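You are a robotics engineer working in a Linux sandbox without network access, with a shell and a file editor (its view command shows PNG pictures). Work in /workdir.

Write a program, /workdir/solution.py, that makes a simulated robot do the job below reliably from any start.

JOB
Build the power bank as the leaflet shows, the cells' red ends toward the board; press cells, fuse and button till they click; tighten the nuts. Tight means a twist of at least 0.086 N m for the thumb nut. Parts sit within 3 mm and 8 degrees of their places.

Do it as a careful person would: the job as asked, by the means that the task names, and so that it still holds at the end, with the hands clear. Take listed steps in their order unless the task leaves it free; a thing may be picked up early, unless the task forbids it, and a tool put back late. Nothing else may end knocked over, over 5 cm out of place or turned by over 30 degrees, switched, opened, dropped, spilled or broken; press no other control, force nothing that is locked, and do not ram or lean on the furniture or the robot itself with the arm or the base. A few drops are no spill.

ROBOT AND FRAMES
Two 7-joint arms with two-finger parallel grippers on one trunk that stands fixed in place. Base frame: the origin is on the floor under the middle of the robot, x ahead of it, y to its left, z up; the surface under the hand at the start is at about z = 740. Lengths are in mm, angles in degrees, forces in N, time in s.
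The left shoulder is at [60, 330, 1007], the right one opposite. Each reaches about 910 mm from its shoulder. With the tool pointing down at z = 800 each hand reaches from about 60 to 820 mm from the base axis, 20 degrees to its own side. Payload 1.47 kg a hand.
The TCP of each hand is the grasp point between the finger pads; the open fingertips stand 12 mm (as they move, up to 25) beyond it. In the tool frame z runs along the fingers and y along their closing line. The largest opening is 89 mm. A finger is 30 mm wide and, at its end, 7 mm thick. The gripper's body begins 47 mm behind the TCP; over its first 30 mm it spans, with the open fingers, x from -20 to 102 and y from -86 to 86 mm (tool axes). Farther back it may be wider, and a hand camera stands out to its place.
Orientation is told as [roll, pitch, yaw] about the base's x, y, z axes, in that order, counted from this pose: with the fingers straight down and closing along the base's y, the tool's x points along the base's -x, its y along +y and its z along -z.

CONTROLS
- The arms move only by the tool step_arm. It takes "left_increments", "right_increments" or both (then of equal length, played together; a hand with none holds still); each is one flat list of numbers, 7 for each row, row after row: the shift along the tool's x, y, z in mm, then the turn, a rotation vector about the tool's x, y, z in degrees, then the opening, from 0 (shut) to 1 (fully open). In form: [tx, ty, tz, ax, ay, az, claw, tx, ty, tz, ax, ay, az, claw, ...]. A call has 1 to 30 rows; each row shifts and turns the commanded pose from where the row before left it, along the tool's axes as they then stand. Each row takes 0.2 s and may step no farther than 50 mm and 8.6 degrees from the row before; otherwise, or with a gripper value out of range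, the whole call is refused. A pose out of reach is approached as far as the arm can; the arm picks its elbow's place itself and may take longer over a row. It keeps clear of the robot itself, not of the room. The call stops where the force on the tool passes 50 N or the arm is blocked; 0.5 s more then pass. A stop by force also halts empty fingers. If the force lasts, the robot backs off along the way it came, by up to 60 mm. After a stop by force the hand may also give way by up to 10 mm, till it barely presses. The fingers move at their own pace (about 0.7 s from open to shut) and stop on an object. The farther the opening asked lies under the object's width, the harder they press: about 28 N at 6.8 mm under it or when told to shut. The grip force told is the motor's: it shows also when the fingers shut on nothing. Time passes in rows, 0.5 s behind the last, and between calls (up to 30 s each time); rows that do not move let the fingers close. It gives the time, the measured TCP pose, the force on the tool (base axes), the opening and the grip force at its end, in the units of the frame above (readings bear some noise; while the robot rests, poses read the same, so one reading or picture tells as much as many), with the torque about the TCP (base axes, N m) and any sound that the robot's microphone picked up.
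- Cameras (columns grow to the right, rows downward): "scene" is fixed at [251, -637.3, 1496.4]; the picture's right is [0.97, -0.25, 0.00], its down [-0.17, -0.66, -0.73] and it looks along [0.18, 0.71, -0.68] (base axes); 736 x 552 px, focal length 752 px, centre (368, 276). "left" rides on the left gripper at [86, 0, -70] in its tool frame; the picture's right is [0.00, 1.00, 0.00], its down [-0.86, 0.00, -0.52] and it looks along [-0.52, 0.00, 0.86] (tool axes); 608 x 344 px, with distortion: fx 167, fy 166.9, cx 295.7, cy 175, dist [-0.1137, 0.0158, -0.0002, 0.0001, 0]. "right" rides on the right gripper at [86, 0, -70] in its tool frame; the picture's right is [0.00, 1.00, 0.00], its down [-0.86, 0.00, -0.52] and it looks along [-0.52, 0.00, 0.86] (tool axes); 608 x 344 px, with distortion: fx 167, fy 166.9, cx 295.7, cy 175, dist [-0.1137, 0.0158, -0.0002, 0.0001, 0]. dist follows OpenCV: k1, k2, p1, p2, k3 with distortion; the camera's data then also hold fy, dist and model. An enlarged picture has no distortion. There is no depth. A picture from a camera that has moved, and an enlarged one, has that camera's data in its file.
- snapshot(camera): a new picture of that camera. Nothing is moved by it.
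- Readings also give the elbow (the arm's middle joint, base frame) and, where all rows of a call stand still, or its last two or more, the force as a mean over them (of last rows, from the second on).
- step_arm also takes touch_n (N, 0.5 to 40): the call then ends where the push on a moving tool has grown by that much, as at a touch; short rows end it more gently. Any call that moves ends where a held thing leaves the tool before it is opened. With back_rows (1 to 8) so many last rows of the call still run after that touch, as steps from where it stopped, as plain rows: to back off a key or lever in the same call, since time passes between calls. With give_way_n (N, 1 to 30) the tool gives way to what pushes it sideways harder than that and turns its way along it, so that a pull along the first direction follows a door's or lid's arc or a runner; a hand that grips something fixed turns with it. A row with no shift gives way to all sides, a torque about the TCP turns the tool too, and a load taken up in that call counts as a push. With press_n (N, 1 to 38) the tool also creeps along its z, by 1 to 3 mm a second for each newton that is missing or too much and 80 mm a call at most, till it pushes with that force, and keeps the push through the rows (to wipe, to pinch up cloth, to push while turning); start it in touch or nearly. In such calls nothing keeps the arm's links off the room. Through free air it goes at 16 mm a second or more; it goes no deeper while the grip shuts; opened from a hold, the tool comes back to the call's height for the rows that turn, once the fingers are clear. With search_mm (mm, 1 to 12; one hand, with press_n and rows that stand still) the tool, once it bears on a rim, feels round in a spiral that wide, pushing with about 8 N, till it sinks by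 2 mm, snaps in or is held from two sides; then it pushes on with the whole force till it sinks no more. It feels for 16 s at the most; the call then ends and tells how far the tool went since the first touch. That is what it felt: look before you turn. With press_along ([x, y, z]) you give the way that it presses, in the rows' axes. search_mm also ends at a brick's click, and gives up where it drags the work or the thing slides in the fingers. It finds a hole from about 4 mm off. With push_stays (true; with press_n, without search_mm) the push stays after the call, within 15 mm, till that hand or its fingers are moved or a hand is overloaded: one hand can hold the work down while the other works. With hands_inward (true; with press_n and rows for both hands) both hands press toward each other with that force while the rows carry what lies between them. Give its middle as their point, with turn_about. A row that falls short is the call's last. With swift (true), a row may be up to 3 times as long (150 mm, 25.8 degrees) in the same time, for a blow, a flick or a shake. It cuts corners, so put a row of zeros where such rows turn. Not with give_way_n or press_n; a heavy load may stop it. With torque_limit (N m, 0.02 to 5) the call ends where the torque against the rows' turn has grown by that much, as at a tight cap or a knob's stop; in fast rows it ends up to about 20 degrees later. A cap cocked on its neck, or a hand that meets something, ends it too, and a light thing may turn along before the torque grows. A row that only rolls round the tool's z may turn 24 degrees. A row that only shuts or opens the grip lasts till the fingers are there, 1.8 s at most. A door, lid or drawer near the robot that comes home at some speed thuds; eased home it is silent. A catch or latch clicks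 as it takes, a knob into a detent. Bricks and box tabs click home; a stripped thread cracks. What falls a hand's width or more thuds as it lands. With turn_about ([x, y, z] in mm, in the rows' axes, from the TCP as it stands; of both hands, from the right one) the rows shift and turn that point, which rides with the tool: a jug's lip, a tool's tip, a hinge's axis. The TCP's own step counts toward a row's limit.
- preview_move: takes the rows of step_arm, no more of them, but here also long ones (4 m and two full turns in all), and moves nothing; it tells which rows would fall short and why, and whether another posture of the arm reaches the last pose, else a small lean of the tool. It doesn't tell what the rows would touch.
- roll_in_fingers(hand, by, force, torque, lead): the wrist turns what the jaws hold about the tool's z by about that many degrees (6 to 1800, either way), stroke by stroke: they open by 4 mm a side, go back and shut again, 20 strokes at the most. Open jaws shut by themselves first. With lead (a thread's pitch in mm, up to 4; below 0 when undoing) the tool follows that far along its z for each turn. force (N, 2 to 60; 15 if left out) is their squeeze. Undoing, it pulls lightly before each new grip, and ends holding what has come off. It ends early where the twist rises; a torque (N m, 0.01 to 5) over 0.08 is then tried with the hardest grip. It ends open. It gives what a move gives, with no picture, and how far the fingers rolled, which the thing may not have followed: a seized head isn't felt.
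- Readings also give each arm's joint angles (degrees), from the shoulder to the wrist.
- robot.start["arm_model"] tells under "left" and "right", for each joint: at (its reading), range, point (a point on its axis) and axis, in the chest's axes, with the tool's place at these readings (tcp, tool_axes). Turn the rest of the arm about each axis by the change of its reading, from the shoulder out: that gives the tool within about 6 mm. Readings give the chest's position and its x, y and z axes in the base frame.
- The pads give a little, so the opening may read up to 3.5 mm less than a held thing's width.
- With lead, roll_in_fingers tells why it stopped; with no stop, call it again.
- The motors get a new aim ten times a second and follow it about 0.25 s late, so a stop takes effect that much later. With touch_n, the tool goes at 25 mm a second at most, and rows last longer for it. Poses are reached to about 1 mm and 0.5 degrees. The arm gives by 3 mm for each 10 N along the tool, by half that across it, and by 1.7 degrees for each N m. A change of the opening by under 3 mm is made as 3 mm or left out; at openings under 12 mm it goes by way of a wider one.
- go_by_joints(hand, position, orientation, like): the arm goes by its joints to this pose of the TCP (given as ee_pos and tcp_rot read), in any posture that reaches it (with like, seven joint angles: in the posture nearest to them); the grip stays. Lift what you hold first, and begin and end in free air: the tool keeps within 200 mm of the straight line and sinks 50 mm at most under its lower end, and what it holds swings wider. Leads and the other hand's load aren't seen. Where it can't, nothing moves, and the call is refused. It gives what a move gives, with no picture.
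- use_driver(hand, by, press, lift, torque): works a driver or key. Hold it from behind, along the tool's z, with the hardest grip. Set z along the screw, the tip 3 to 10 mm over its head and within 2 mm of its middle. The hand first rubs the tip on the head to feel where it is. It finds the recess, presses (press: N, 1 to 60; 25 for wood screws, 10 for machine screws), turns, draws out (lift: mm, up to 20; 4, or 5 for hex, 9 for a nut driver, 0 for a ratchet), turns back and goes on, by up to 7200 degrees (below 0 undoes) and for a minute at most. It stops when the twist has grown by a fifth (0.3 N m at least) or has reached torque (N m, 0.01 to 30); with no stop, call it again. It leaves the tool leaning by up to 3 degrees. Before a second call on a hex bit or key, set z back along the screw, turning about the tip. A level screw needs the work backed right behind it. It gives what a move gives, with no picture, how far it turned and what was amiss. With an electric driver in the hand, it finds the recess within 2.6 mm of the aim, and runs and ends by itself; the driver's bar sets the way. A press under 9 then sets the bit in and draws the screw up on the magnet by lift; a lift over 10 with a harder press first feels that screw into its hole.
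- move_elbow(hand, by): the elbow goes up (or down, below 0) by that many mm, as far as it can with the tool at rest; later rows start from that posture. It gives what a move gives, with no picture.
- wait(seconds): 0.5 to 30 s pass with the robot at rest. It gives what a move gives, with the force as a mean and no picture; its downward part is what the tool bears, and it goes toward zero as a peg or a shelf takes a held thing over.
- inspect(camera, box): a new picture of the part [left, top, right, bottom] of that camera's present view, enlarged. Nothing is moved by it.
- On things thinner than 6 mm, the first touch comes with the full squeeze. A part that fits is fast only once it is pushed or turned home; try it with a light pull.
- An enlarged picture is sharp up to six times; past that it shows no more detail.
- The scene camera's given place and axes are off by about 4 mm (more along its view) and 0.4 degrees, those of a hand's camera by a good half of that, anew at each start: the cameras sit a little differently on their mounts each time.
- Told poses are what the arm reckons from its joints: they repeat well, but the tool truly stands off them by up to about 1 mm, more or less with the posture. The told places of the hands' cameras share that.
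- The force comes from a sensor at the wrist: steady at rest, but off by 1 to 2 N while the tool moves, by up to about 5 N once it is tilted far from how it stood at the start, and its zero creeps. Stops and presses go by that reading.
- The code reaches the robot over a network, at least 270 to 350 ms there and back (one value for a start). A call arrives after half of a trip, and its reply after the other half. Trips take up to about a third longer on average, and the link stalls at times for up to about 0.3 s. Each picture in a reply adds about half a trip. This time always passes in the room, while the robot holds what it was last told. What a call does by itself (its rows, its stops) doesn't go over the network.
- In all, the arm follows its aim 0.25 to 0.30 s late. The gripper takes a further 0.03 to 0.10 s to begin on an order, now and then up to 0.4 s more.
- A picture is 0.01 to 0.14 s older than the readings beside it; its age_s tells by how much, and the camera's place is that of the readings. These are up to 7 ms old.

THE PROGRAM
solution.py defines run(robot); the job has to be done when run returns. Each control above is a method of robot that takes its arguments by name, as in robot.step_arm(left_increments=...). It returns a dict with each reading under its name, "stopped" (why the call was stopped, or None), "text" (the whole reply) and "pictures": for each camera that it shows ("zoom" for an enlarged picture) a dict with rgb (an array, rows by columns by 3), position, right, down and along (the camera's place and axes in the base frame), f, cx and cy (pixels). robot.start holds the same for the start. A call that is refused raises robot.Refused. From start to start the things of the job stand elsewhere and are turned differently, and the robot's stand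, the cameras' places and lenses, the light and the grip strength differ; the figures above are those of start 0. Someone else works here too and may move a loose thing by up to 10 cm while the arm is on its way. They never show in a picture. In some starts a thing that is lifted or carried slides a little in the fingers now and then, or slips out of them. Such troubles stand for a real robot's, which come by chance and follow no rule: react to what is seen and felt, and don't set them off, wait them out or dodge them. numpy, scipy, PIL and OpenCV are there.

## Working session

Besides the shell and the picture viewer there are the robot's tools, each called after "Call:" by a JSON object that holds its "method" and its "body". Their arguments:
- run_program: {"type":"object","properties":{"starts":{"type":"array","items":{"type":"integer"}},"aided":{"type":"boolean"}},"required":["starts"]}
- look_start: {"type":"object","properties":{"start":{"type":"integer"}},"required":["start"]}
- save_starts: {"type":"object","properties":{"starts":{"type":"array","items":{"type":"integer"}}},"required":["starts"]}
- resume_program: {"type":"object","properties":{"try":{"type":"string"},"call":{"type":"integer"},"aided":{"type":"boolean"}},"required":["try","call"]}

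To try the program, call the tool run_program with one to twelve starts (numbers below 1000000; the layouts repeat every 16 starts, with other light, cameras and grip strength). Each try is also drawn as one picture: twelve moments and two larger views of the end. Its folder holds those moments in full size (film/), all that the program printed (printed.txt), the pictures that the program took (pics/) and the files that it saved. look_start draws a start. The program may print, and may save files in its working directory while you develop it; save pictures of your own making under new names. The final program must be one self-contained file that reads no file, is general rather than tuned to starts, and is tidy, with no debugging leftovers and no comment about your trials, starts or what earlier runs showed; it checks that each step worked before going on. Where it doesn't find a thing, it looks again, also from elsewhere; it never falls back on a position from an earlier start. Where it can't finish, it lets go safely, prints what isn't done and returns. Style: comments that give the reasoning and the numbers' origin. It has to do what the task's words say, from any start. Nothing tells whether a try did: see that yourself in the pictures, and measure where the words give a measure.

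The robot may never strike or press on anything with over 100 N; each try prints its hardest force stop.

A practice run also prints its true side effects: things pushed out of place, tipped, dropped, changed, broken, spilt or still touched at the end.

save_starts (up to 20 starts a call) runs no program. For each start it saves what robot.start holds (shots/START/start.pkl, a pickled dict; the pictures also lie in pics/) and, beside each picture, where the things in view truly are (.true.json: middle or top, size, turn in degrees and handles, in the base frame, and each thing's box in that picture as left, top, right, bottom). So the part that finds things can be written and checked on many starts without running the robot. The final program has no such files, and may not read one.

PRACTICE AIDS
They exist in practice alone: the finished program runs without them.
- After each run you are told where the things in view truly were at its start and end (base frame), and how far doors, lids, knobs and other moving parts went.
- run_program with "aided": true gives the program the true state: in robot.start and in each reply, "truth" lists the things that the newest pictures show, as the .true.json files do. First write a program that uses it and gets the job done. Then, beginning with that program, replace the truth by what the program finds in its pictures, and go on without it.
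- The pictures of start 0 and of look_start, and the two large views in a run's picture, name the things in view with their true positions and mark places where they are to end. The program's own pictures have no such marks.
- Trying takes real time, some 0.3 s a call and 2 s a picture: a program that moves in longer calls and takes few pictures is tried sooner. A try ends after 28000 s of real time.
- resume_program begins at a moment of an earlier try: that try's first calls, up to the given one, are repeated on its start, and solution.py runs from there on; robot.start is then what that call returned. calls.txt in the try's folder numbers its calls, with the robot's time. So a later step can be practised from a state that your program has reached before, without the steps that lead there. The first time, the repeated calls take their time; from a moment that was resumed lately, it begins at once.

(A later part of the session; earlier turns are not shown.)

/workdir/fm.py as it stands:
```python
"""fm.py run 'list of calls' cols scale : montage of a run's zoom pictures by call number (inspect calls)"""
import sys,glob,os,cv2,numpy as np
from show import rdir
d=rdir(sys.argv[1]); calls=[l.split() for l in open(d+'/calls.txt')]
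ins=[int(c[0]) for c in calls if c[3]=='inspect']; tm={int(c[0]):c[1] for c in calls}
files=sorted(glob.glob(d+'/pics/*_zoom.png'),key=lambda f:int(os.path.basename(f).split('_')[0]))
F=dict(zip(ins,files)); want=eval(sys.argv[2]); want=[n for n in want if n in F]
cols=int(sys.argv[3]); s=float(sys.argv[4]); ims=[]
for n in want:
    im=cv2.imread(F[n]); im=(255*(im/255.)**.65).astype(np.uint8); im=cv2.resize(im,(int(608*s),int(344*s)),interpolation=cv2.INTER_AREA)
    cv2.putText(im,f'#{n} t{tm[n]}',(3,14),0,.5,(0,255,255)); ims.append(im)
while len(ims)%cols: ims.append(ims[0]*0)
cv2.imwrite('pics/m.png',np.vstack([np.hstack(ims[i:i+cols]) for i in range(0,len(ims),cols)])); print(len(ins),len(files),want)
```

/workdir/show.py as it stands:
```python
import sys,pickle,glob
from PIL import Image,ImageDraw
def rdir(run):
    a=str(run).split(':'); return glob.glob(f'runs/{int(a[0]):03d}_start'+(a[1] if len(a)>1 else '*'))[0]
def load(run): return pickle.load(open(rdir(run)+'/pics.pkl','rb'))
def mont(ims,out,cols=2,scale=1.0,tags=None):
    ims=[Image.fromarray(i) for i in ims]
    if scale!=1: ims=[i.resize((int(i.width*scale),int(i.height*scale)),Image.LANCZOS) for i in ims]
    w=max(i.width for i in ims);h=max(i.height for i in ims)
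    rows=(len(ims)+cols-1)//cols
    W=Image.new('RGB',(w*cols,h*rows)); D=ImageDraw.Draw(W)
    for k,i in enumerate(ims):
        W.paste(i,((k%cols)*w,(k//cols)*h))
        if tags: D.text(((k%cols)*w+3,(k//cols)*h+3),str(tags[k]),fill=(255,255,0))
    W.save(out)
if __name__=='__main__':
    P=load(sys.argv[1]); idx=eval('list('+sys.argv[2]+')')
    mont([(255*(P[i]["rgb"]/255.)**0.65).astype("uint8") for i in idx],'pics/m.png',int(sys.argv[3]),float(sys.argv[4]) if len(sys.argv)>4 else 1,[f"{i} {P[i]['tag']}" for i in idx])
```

View /workdir/pics/ends_041.png

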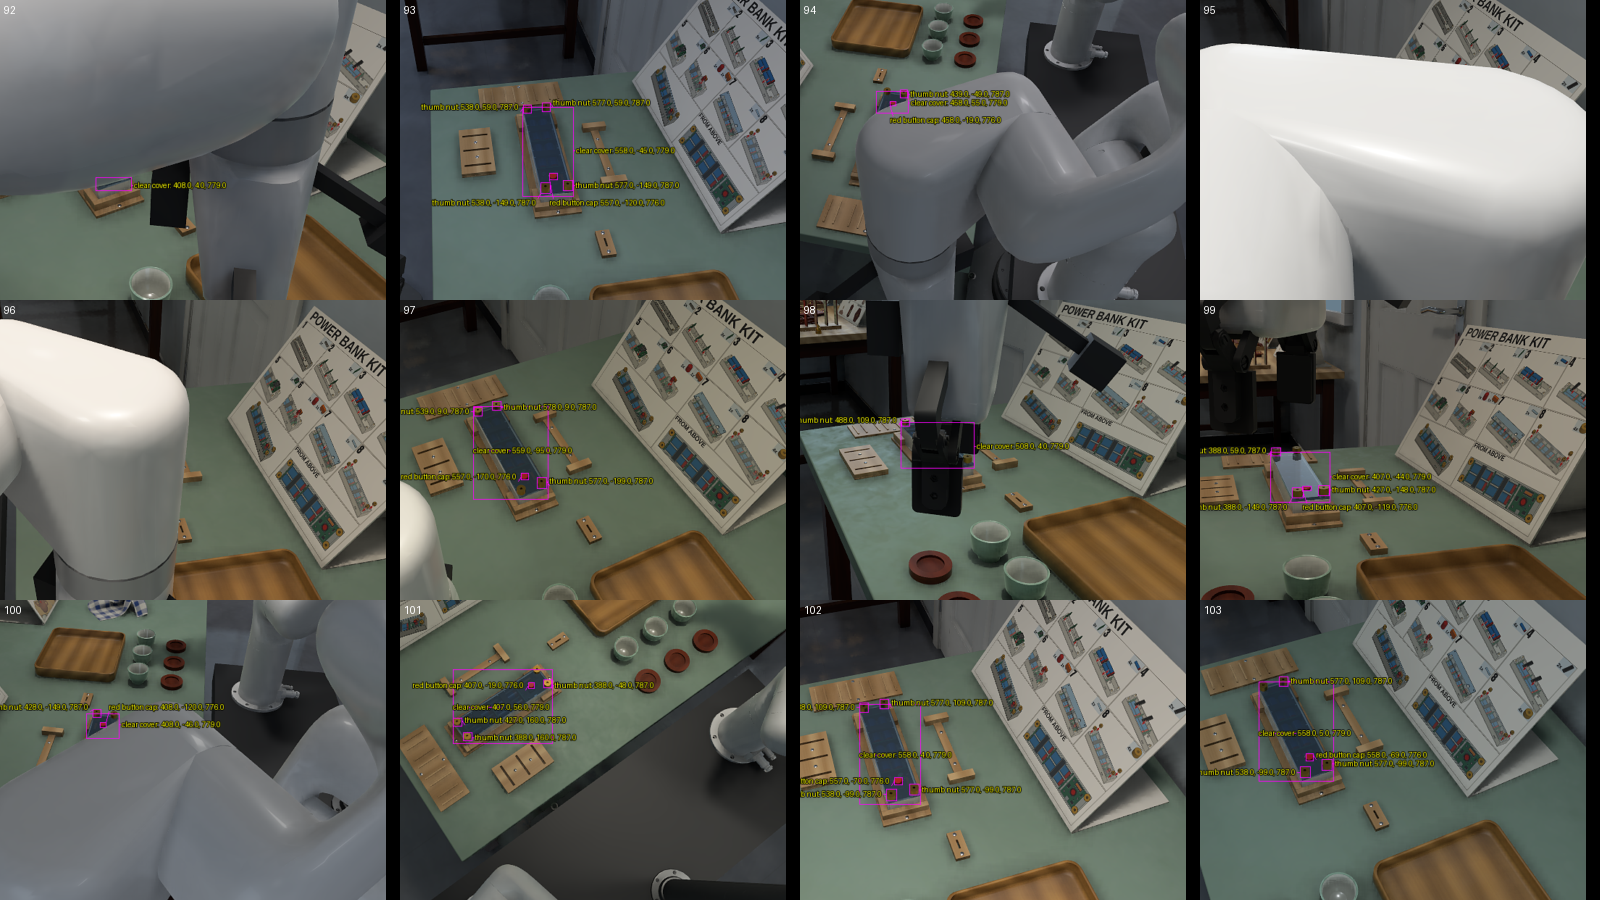

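```bash
cd /workdir && grep -n "^def run" -A70 solution.py | head -130; tail -30 runs/041_start102/calls.txt | cut -c1-170
```

```text
2110:def run(robot):
2111-    job = Job(robot)
2112-    for work in (job.build, job.withdraw):
2113-        try:
2114-            work()
2115-        except Exception as trouble:  # whatever ends the work, the hands are still to let go and get clear
2116-            print(f"Stopped: {trouble}.")
2117-    missing = ", ".join(step.kind.name for step in job.open_steps())
2118-    print(f"Not done: {missing}." if missing else "The power bank is built.")
485 1419.0 s step_arm
486 1419.4 s inspect
487 1425.5 s step_arm
488 1430.0 s step_arm
489 1430.3 s inspect
490 1432.2 s step_arm
491 1432.6 s inspect
492 1440.7 s step_arm
493 1441.1 s inspect
494 1444.9 s step_arm
495 1448.6 s step_arm
496 1449.9 s step_arm
497 1451.6 s step_arm
498 1456.5 s step_arm
499 1458.2 s step_arm
500 1458.5 s inspect
501 1460.0 s step_arm
502 1463.5 s step_arm
503 1470.4 s step_arm
504 1471.7 s step_arm
505 1475.8 s step_arm
506 1476.9 s step_arm
507 1537.1 s roll_in_fingers
508 1542.6 s step_arm
509 1543.7 s step_arm
510 1601.9 s roll_in_fingers
511 1603.0 s step_arm
512 1604.3 s step_arm
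513 1604.7 s inspect
514 1610.1 s step_arm
```

```bash
cd /workdir && python3 fm.py 41:102 'range(280,470)' 7 0.4
```

```text
118 118 [286, 288, 299, 308, 317, 326, 337, 340, 342, 344, 354, 356, 359, 361, 363, 371, 373, 382, 390, 392, 394, 396, 402, 408, 410, 412, 414, 421, 434, 436, 438, 440, 447, 460, 463, 465, 467]
```

View /workdir/pics/m.png

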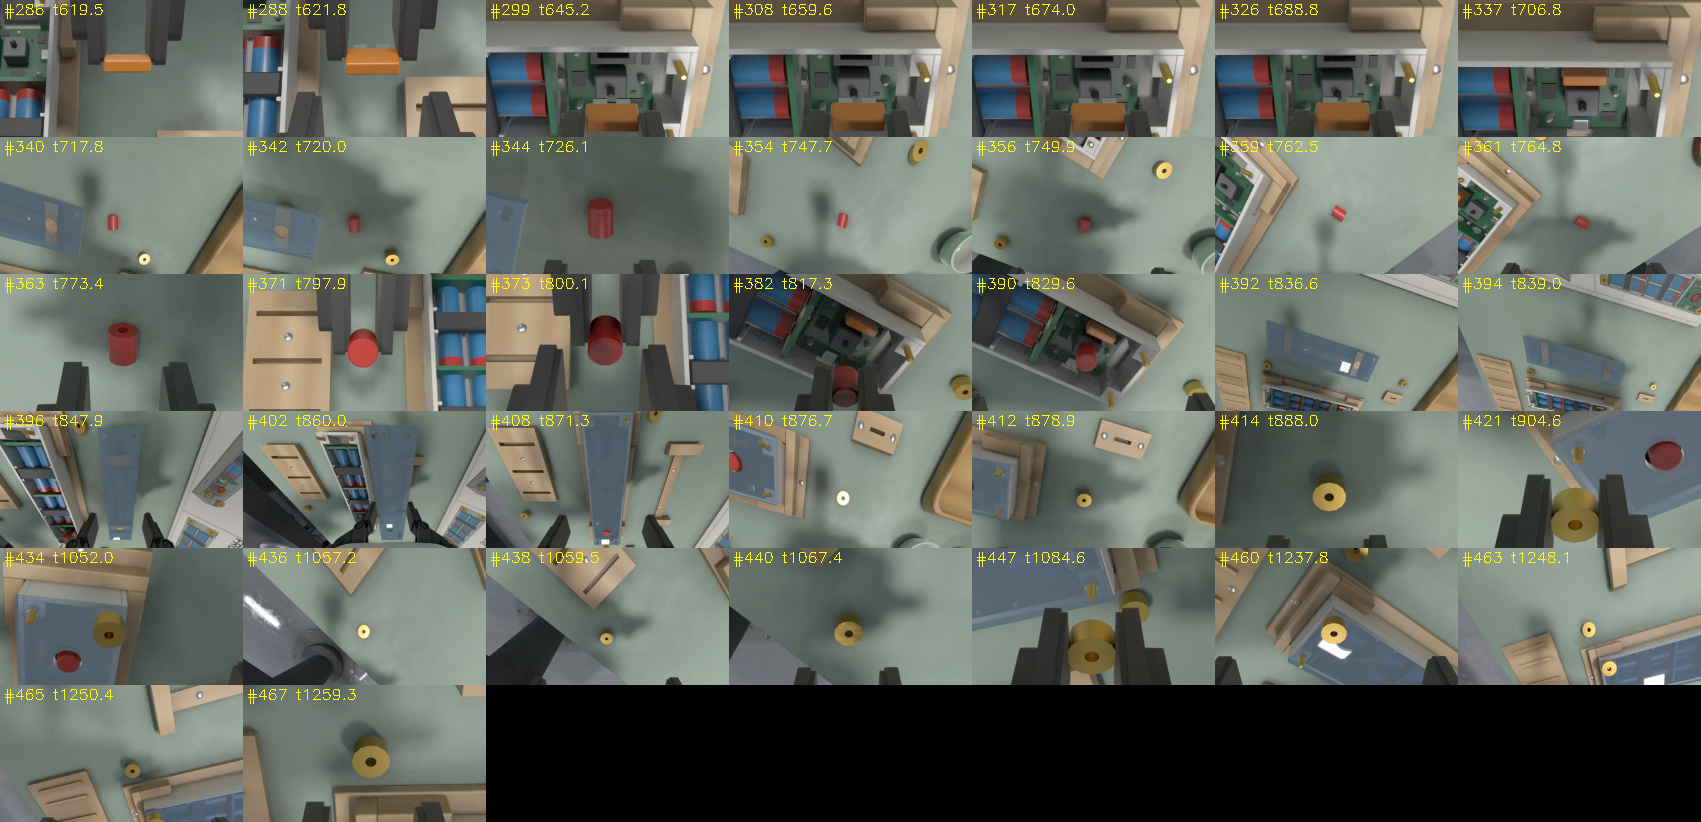

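```bash
cd /workdir && python3 - <<'E'
import glob,os,cv2,numpy as np
rows=[]
for s in range(92,104):
    d=f'runs/041_start{s}'; calls=[l.split() for l in open(d+'/calls.txt')]
    ins=[int(c[0]) for c in calls if c[3]=='inspect']
    rolls=[int(c[0]) for c in calls if c[3]=='roll_in_fingers']
    files=sorted(glob.glob(d+'/pics/*_zoom.png'),key=lambda f:int(os.path.basename(f).split('_')[0]))
    F=dict(zip(ins,files))
    before=[n for n in ins if n<rolls[0]]
    want=[before[-10],before[-7]]
    # first picture after each run of roll calls
    after=[]
    for r in rolls:
        n=min(k for k in ins if k>r)
        if n not in after: after.append(n)
    want+=after[-4:]
    print(s,len(ins),len(files),len(rolls),after)
    ims=[]
    for n in want:
        im=cv2.imread(F[n]); im=(255*(im/255.)**.65).astype(np.uint8); im=cv2.resize(im,(304,172),interpolation=cv2.INTER_AREA)
        cv2.putText(im,f'{s} #{n}',(3,14),0,.5,(0,255,255)); ims.append(im)
    rows.append(np.hstack(ims))
cv2.imwrite('pics/chk_a.png',np.vstack(rows[:6])); cv2.imwrite('pics/chk_b.png',np.vstack(rows[6:]))
E
```

```text
92 119 119 8 [422, 449, 478, 506]
93 153 153 8 [497, 523, 549, 594]
94 113 113 8 [388, 430, 456, 482]
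95 156 156 8 [549, 577, 605, 648]
96 126 126 8 [442, 468, 511, 539]
97 145 145 8 [525, 551, 577, 618]
98 132 132 8 [447, 476, 519, 545]
99 134 134 8 [490, 516, 543, 571]
100 130 130 8 [439, 465, 493, 519]
101 120 120 8 [423, 449, 478, 503]
102 118 118 8 [434, 460, 486, 513]
103 109 109 8 [397, 423, 449, 475]
```

View /workdir/pics/chk_a.png

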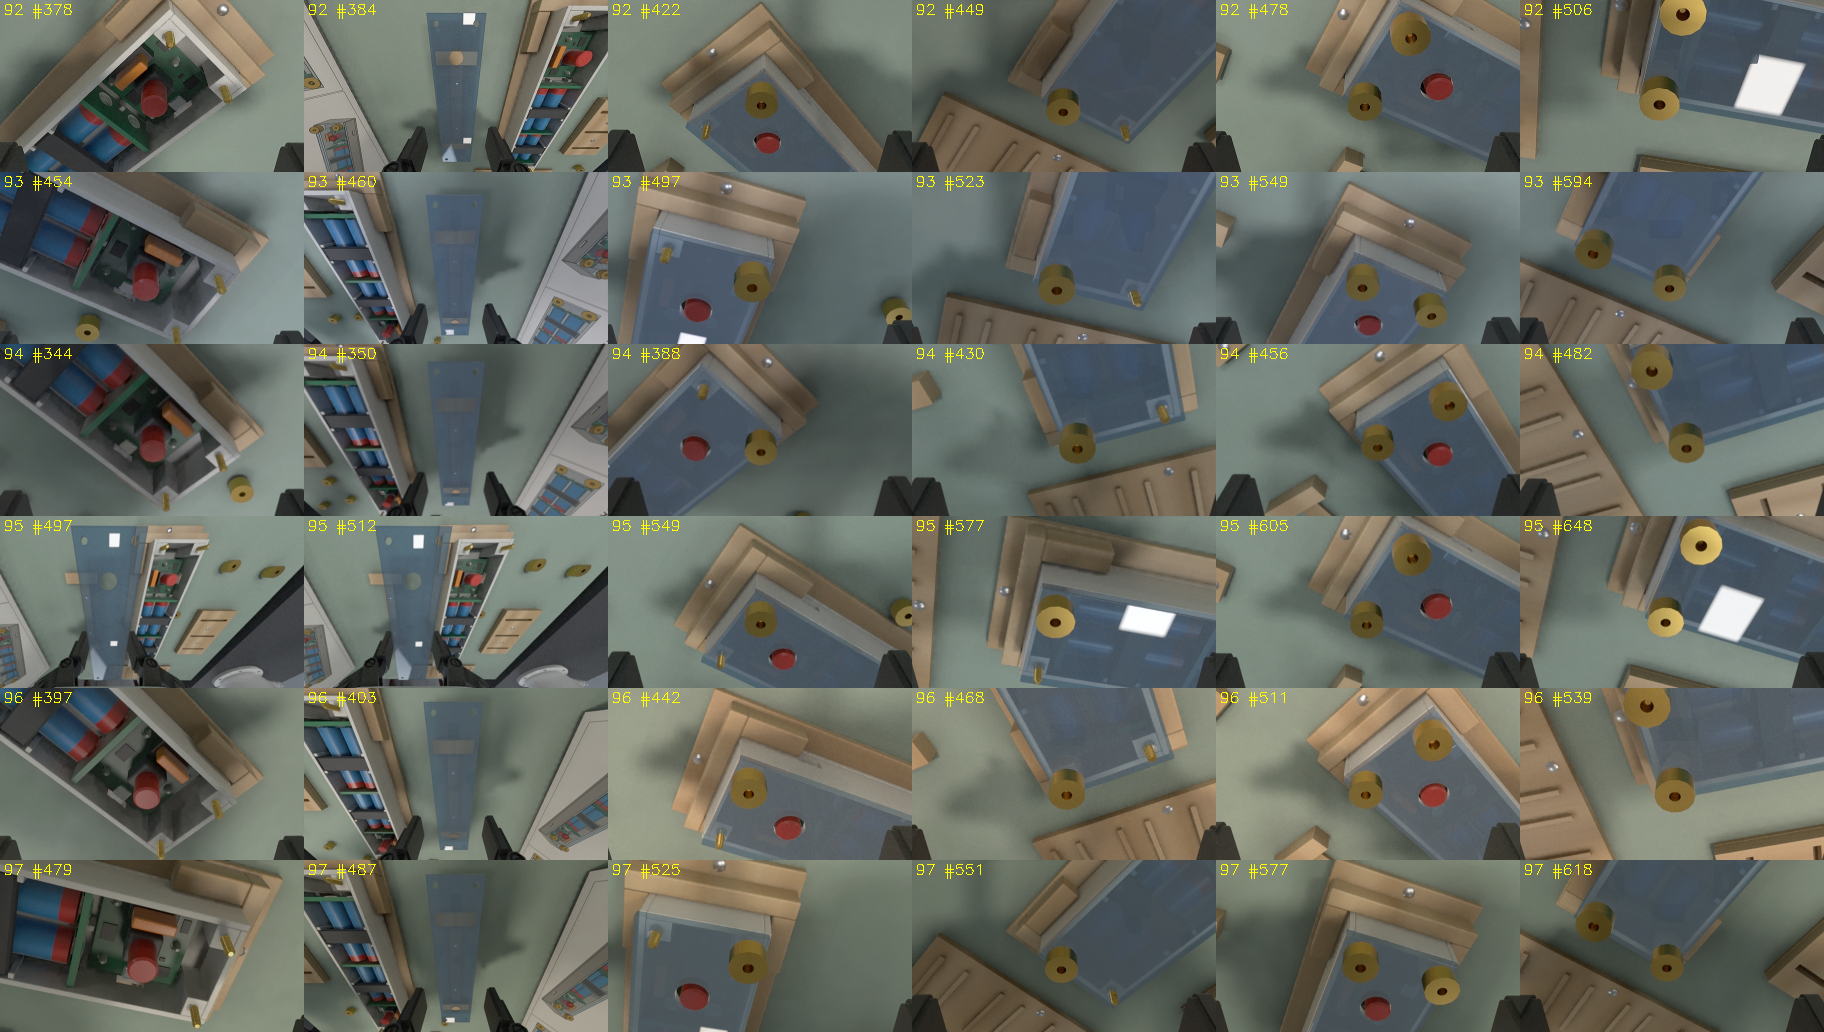

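View /workdir/pics/chk_b.png

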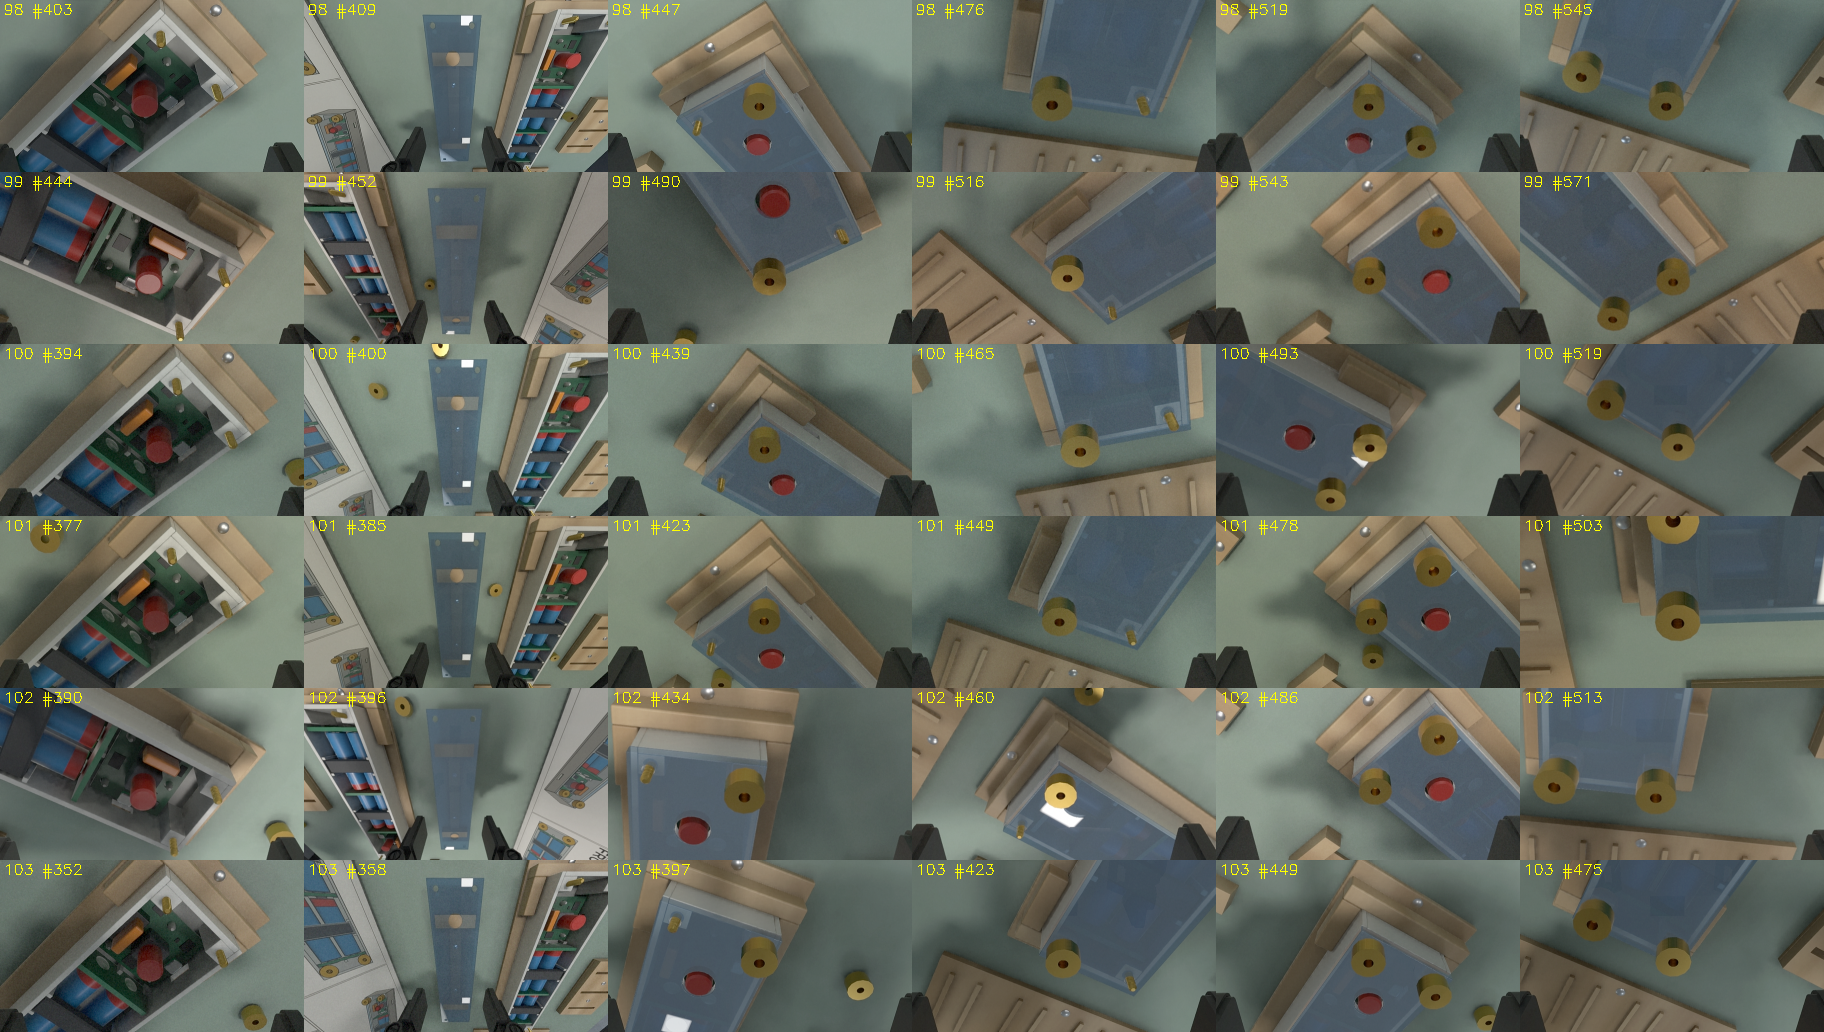

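```bash
cd /workdir && grep -n -i "click\|torque\|TIGHT" solution.py | cut -c1-170; echo; grep -n "roll_in_fingers" -B22 -A22 solution.py | cut -c1-150 | sed -n 1,90p; grep -n "open(\|truth\|pickle" solution.py
```

```text
212:STUDS = ((-19.5, -104.05), (19.5, 104.05), (19.5, -104.05), (-19.5, 104.05))  # crosswise, as nuts are tightened
740:        self.clicked = False  # stays set till the next part is put in
752:        self.clicked |= any(sound in reply["text"].partition("heard")[2] for sound in ("snap", "click"))
936:    forces: tuple = ()  # pushes to try, one after the other, till it clicks
1572:        posture or a tight gap counts about 1, a second round of handling 4, a likely collision 5 or more."""
1623:            for gap, tight in ((4.5, 0), (2.8, 0.4), (1.6, 1.0)):
1627:                cost = grasp.cost + tight + min(near, 20) / 25 + (5 + hits / 10 if hits > 3 else hits / 2)
1889:        kind, arm.clicked = step.kind, False
1906:            if kind not in (FUSES, CAPS) or self.click(arm, step) or (kind is FUSES and -5 < arm.left(home) < 2.5):
1919:        if arm.clicked or arm.left(start) < -1.2:  # on the holder's top it sinks by 0.6 mm at most, in the slot by 1.7
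1924:    def click(self, arm, step):
1925:        """Pushes harder and harder till the part clicks, then eases off. Tells whether it did."""
1927:            if not arm.clicked:
1930:        return arm.clicked
1947:            if self.click(arm, step):
1949:        raise Setback("it did not click")
1951:    def tighten(self, arm):
1962:            reply = self.robot.roll_in_fingers(hand=arm.hand, by=1500, lead=0.7, torque=0.12)
1965:            if "torque asked" in (reply["stopped"] or ""):
1969:        raise Setback("it did not come tight")
1983:        # The task allows 3 mm. A tight nut sits on its stud; there the case's play in the jig adds to what is seen.
2005:            arm.clicked = False
2008:                self.tighten(arm)
2041:            self.tighten(arm)
2046:        if kind.forces and not arm.clicked:  # a part that was held askew may click as it is let go
2047:            raise Setback("it did not click")

1940-        top = self.over_seat(arm, (*(T[:2, 3] - step.inset * arm.case[:2, 0]), height))
1941-        arm.follow(between(arm.aim, raised(arm.aim, max(1.0, 35 - arm.left(top))), 14))
1942-        arm.grip(0)
1943-        for along in (0, 6, -6):
1944-            arm.move(raised(top @ at(x=along), 12 if along else arm.left(top) - 2))
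1945-            if arm.feel(raised(top @ at(x=along), -4), 11) > step.kind.slack + 4:
1946-                break
1947-            if self.click(arm, step):
1948-                return
1949-        raise Setback("it did not click")
1950-
1951-    def tighten(self, arm):
1952-        """To a margin over the 0.086 N m asked. The thread is M4, 0.7 mm a turn, so six turns take the nut home."""
1953-        if arm.held:  # till its thread has caught, it falls off as soon as it is let go
1954-            arm.press(4, [arm.aim @ at(yaw=angle) for angle in range(8, 241, 8)])
1955-            arm.grip(arm.opening + 8)
1956-        stud = arm.tool[:2, 3]
1957-        for height in (7.5, 5.5, 5, 5):  # of the fingertips over the cover; they follow the nut down by 2 mm a call
1958-            yaw = bearing(arm.wrist(arm.aim)) + 180  # the middle of the wrist's range
1959-            start = tool_at(*stud, arm.case[2, 3] + COVER_TOP + height + fingertip(16), yaw)
1960-            arm.glide(start)
1961-            arm.move(start)
1962:            reply = self.robot.roll_in_fingers(hand=arm.hand, by=1500, lead=0.7, torque=0.12)
1963-            arm.read(reply)
1964-            arm.aim, arm.asked = arm.tool, arm.opening
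1965-            if "torque asked" in (reply["stopped"] or ""):
1966-                return
1967-            if arm.opening < 20:
1968-                arm.grip(25)
1969-        raise Setback("it did not come tight")
1970-
1971-    def check(self, arm, step):
1972-        """Looks whether the part sits where it belongs."""
1973-        kind, seat = step.kind, arm.case @ step.seat
1974-        arm.asked = OPEN if kind is COVERS else arm.asked
1975-        arm.rise()
1976-        arm.travel(arm.above(tool_at(*seat[:3, 3], tool_yaw(arm.aim)), CARRY_Z + 15), OPEN)
1977-        view = arm.eye.look(square(seat[:3, 3], 105 if kind is COVERS else 35))
1978-        if kind not in (COVERS, NUTS):
1979-            seat = self.sight(arm, step, view.behind([(kind.model, seat)]))
1980-        view = view.behind(self.built(arm))
1981-        T, _ = search(kind.model, around(seat, (2, 2, 0, 0, 0, 2), (0.5, 0.5, 1, 1, 1, 1)), [view], 0.6)
1982-        fit = refine(kind.model, T, [view], (2, 2, 0.3, 0.5, 0.5, 2), seat)
1983-        # The task allows 3 mm. A tight nut sits on its stud; there the case's play in the jig adds to what is seen.
1984-        if fit.match < 0.25 or span(fit.pose[:3, 3], seat[:3, 3]) > (3.5 if kind is NUTS else 2.5):
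797:                # The reading has its jitter and the commanded pose its drift: the truth lies between.
```

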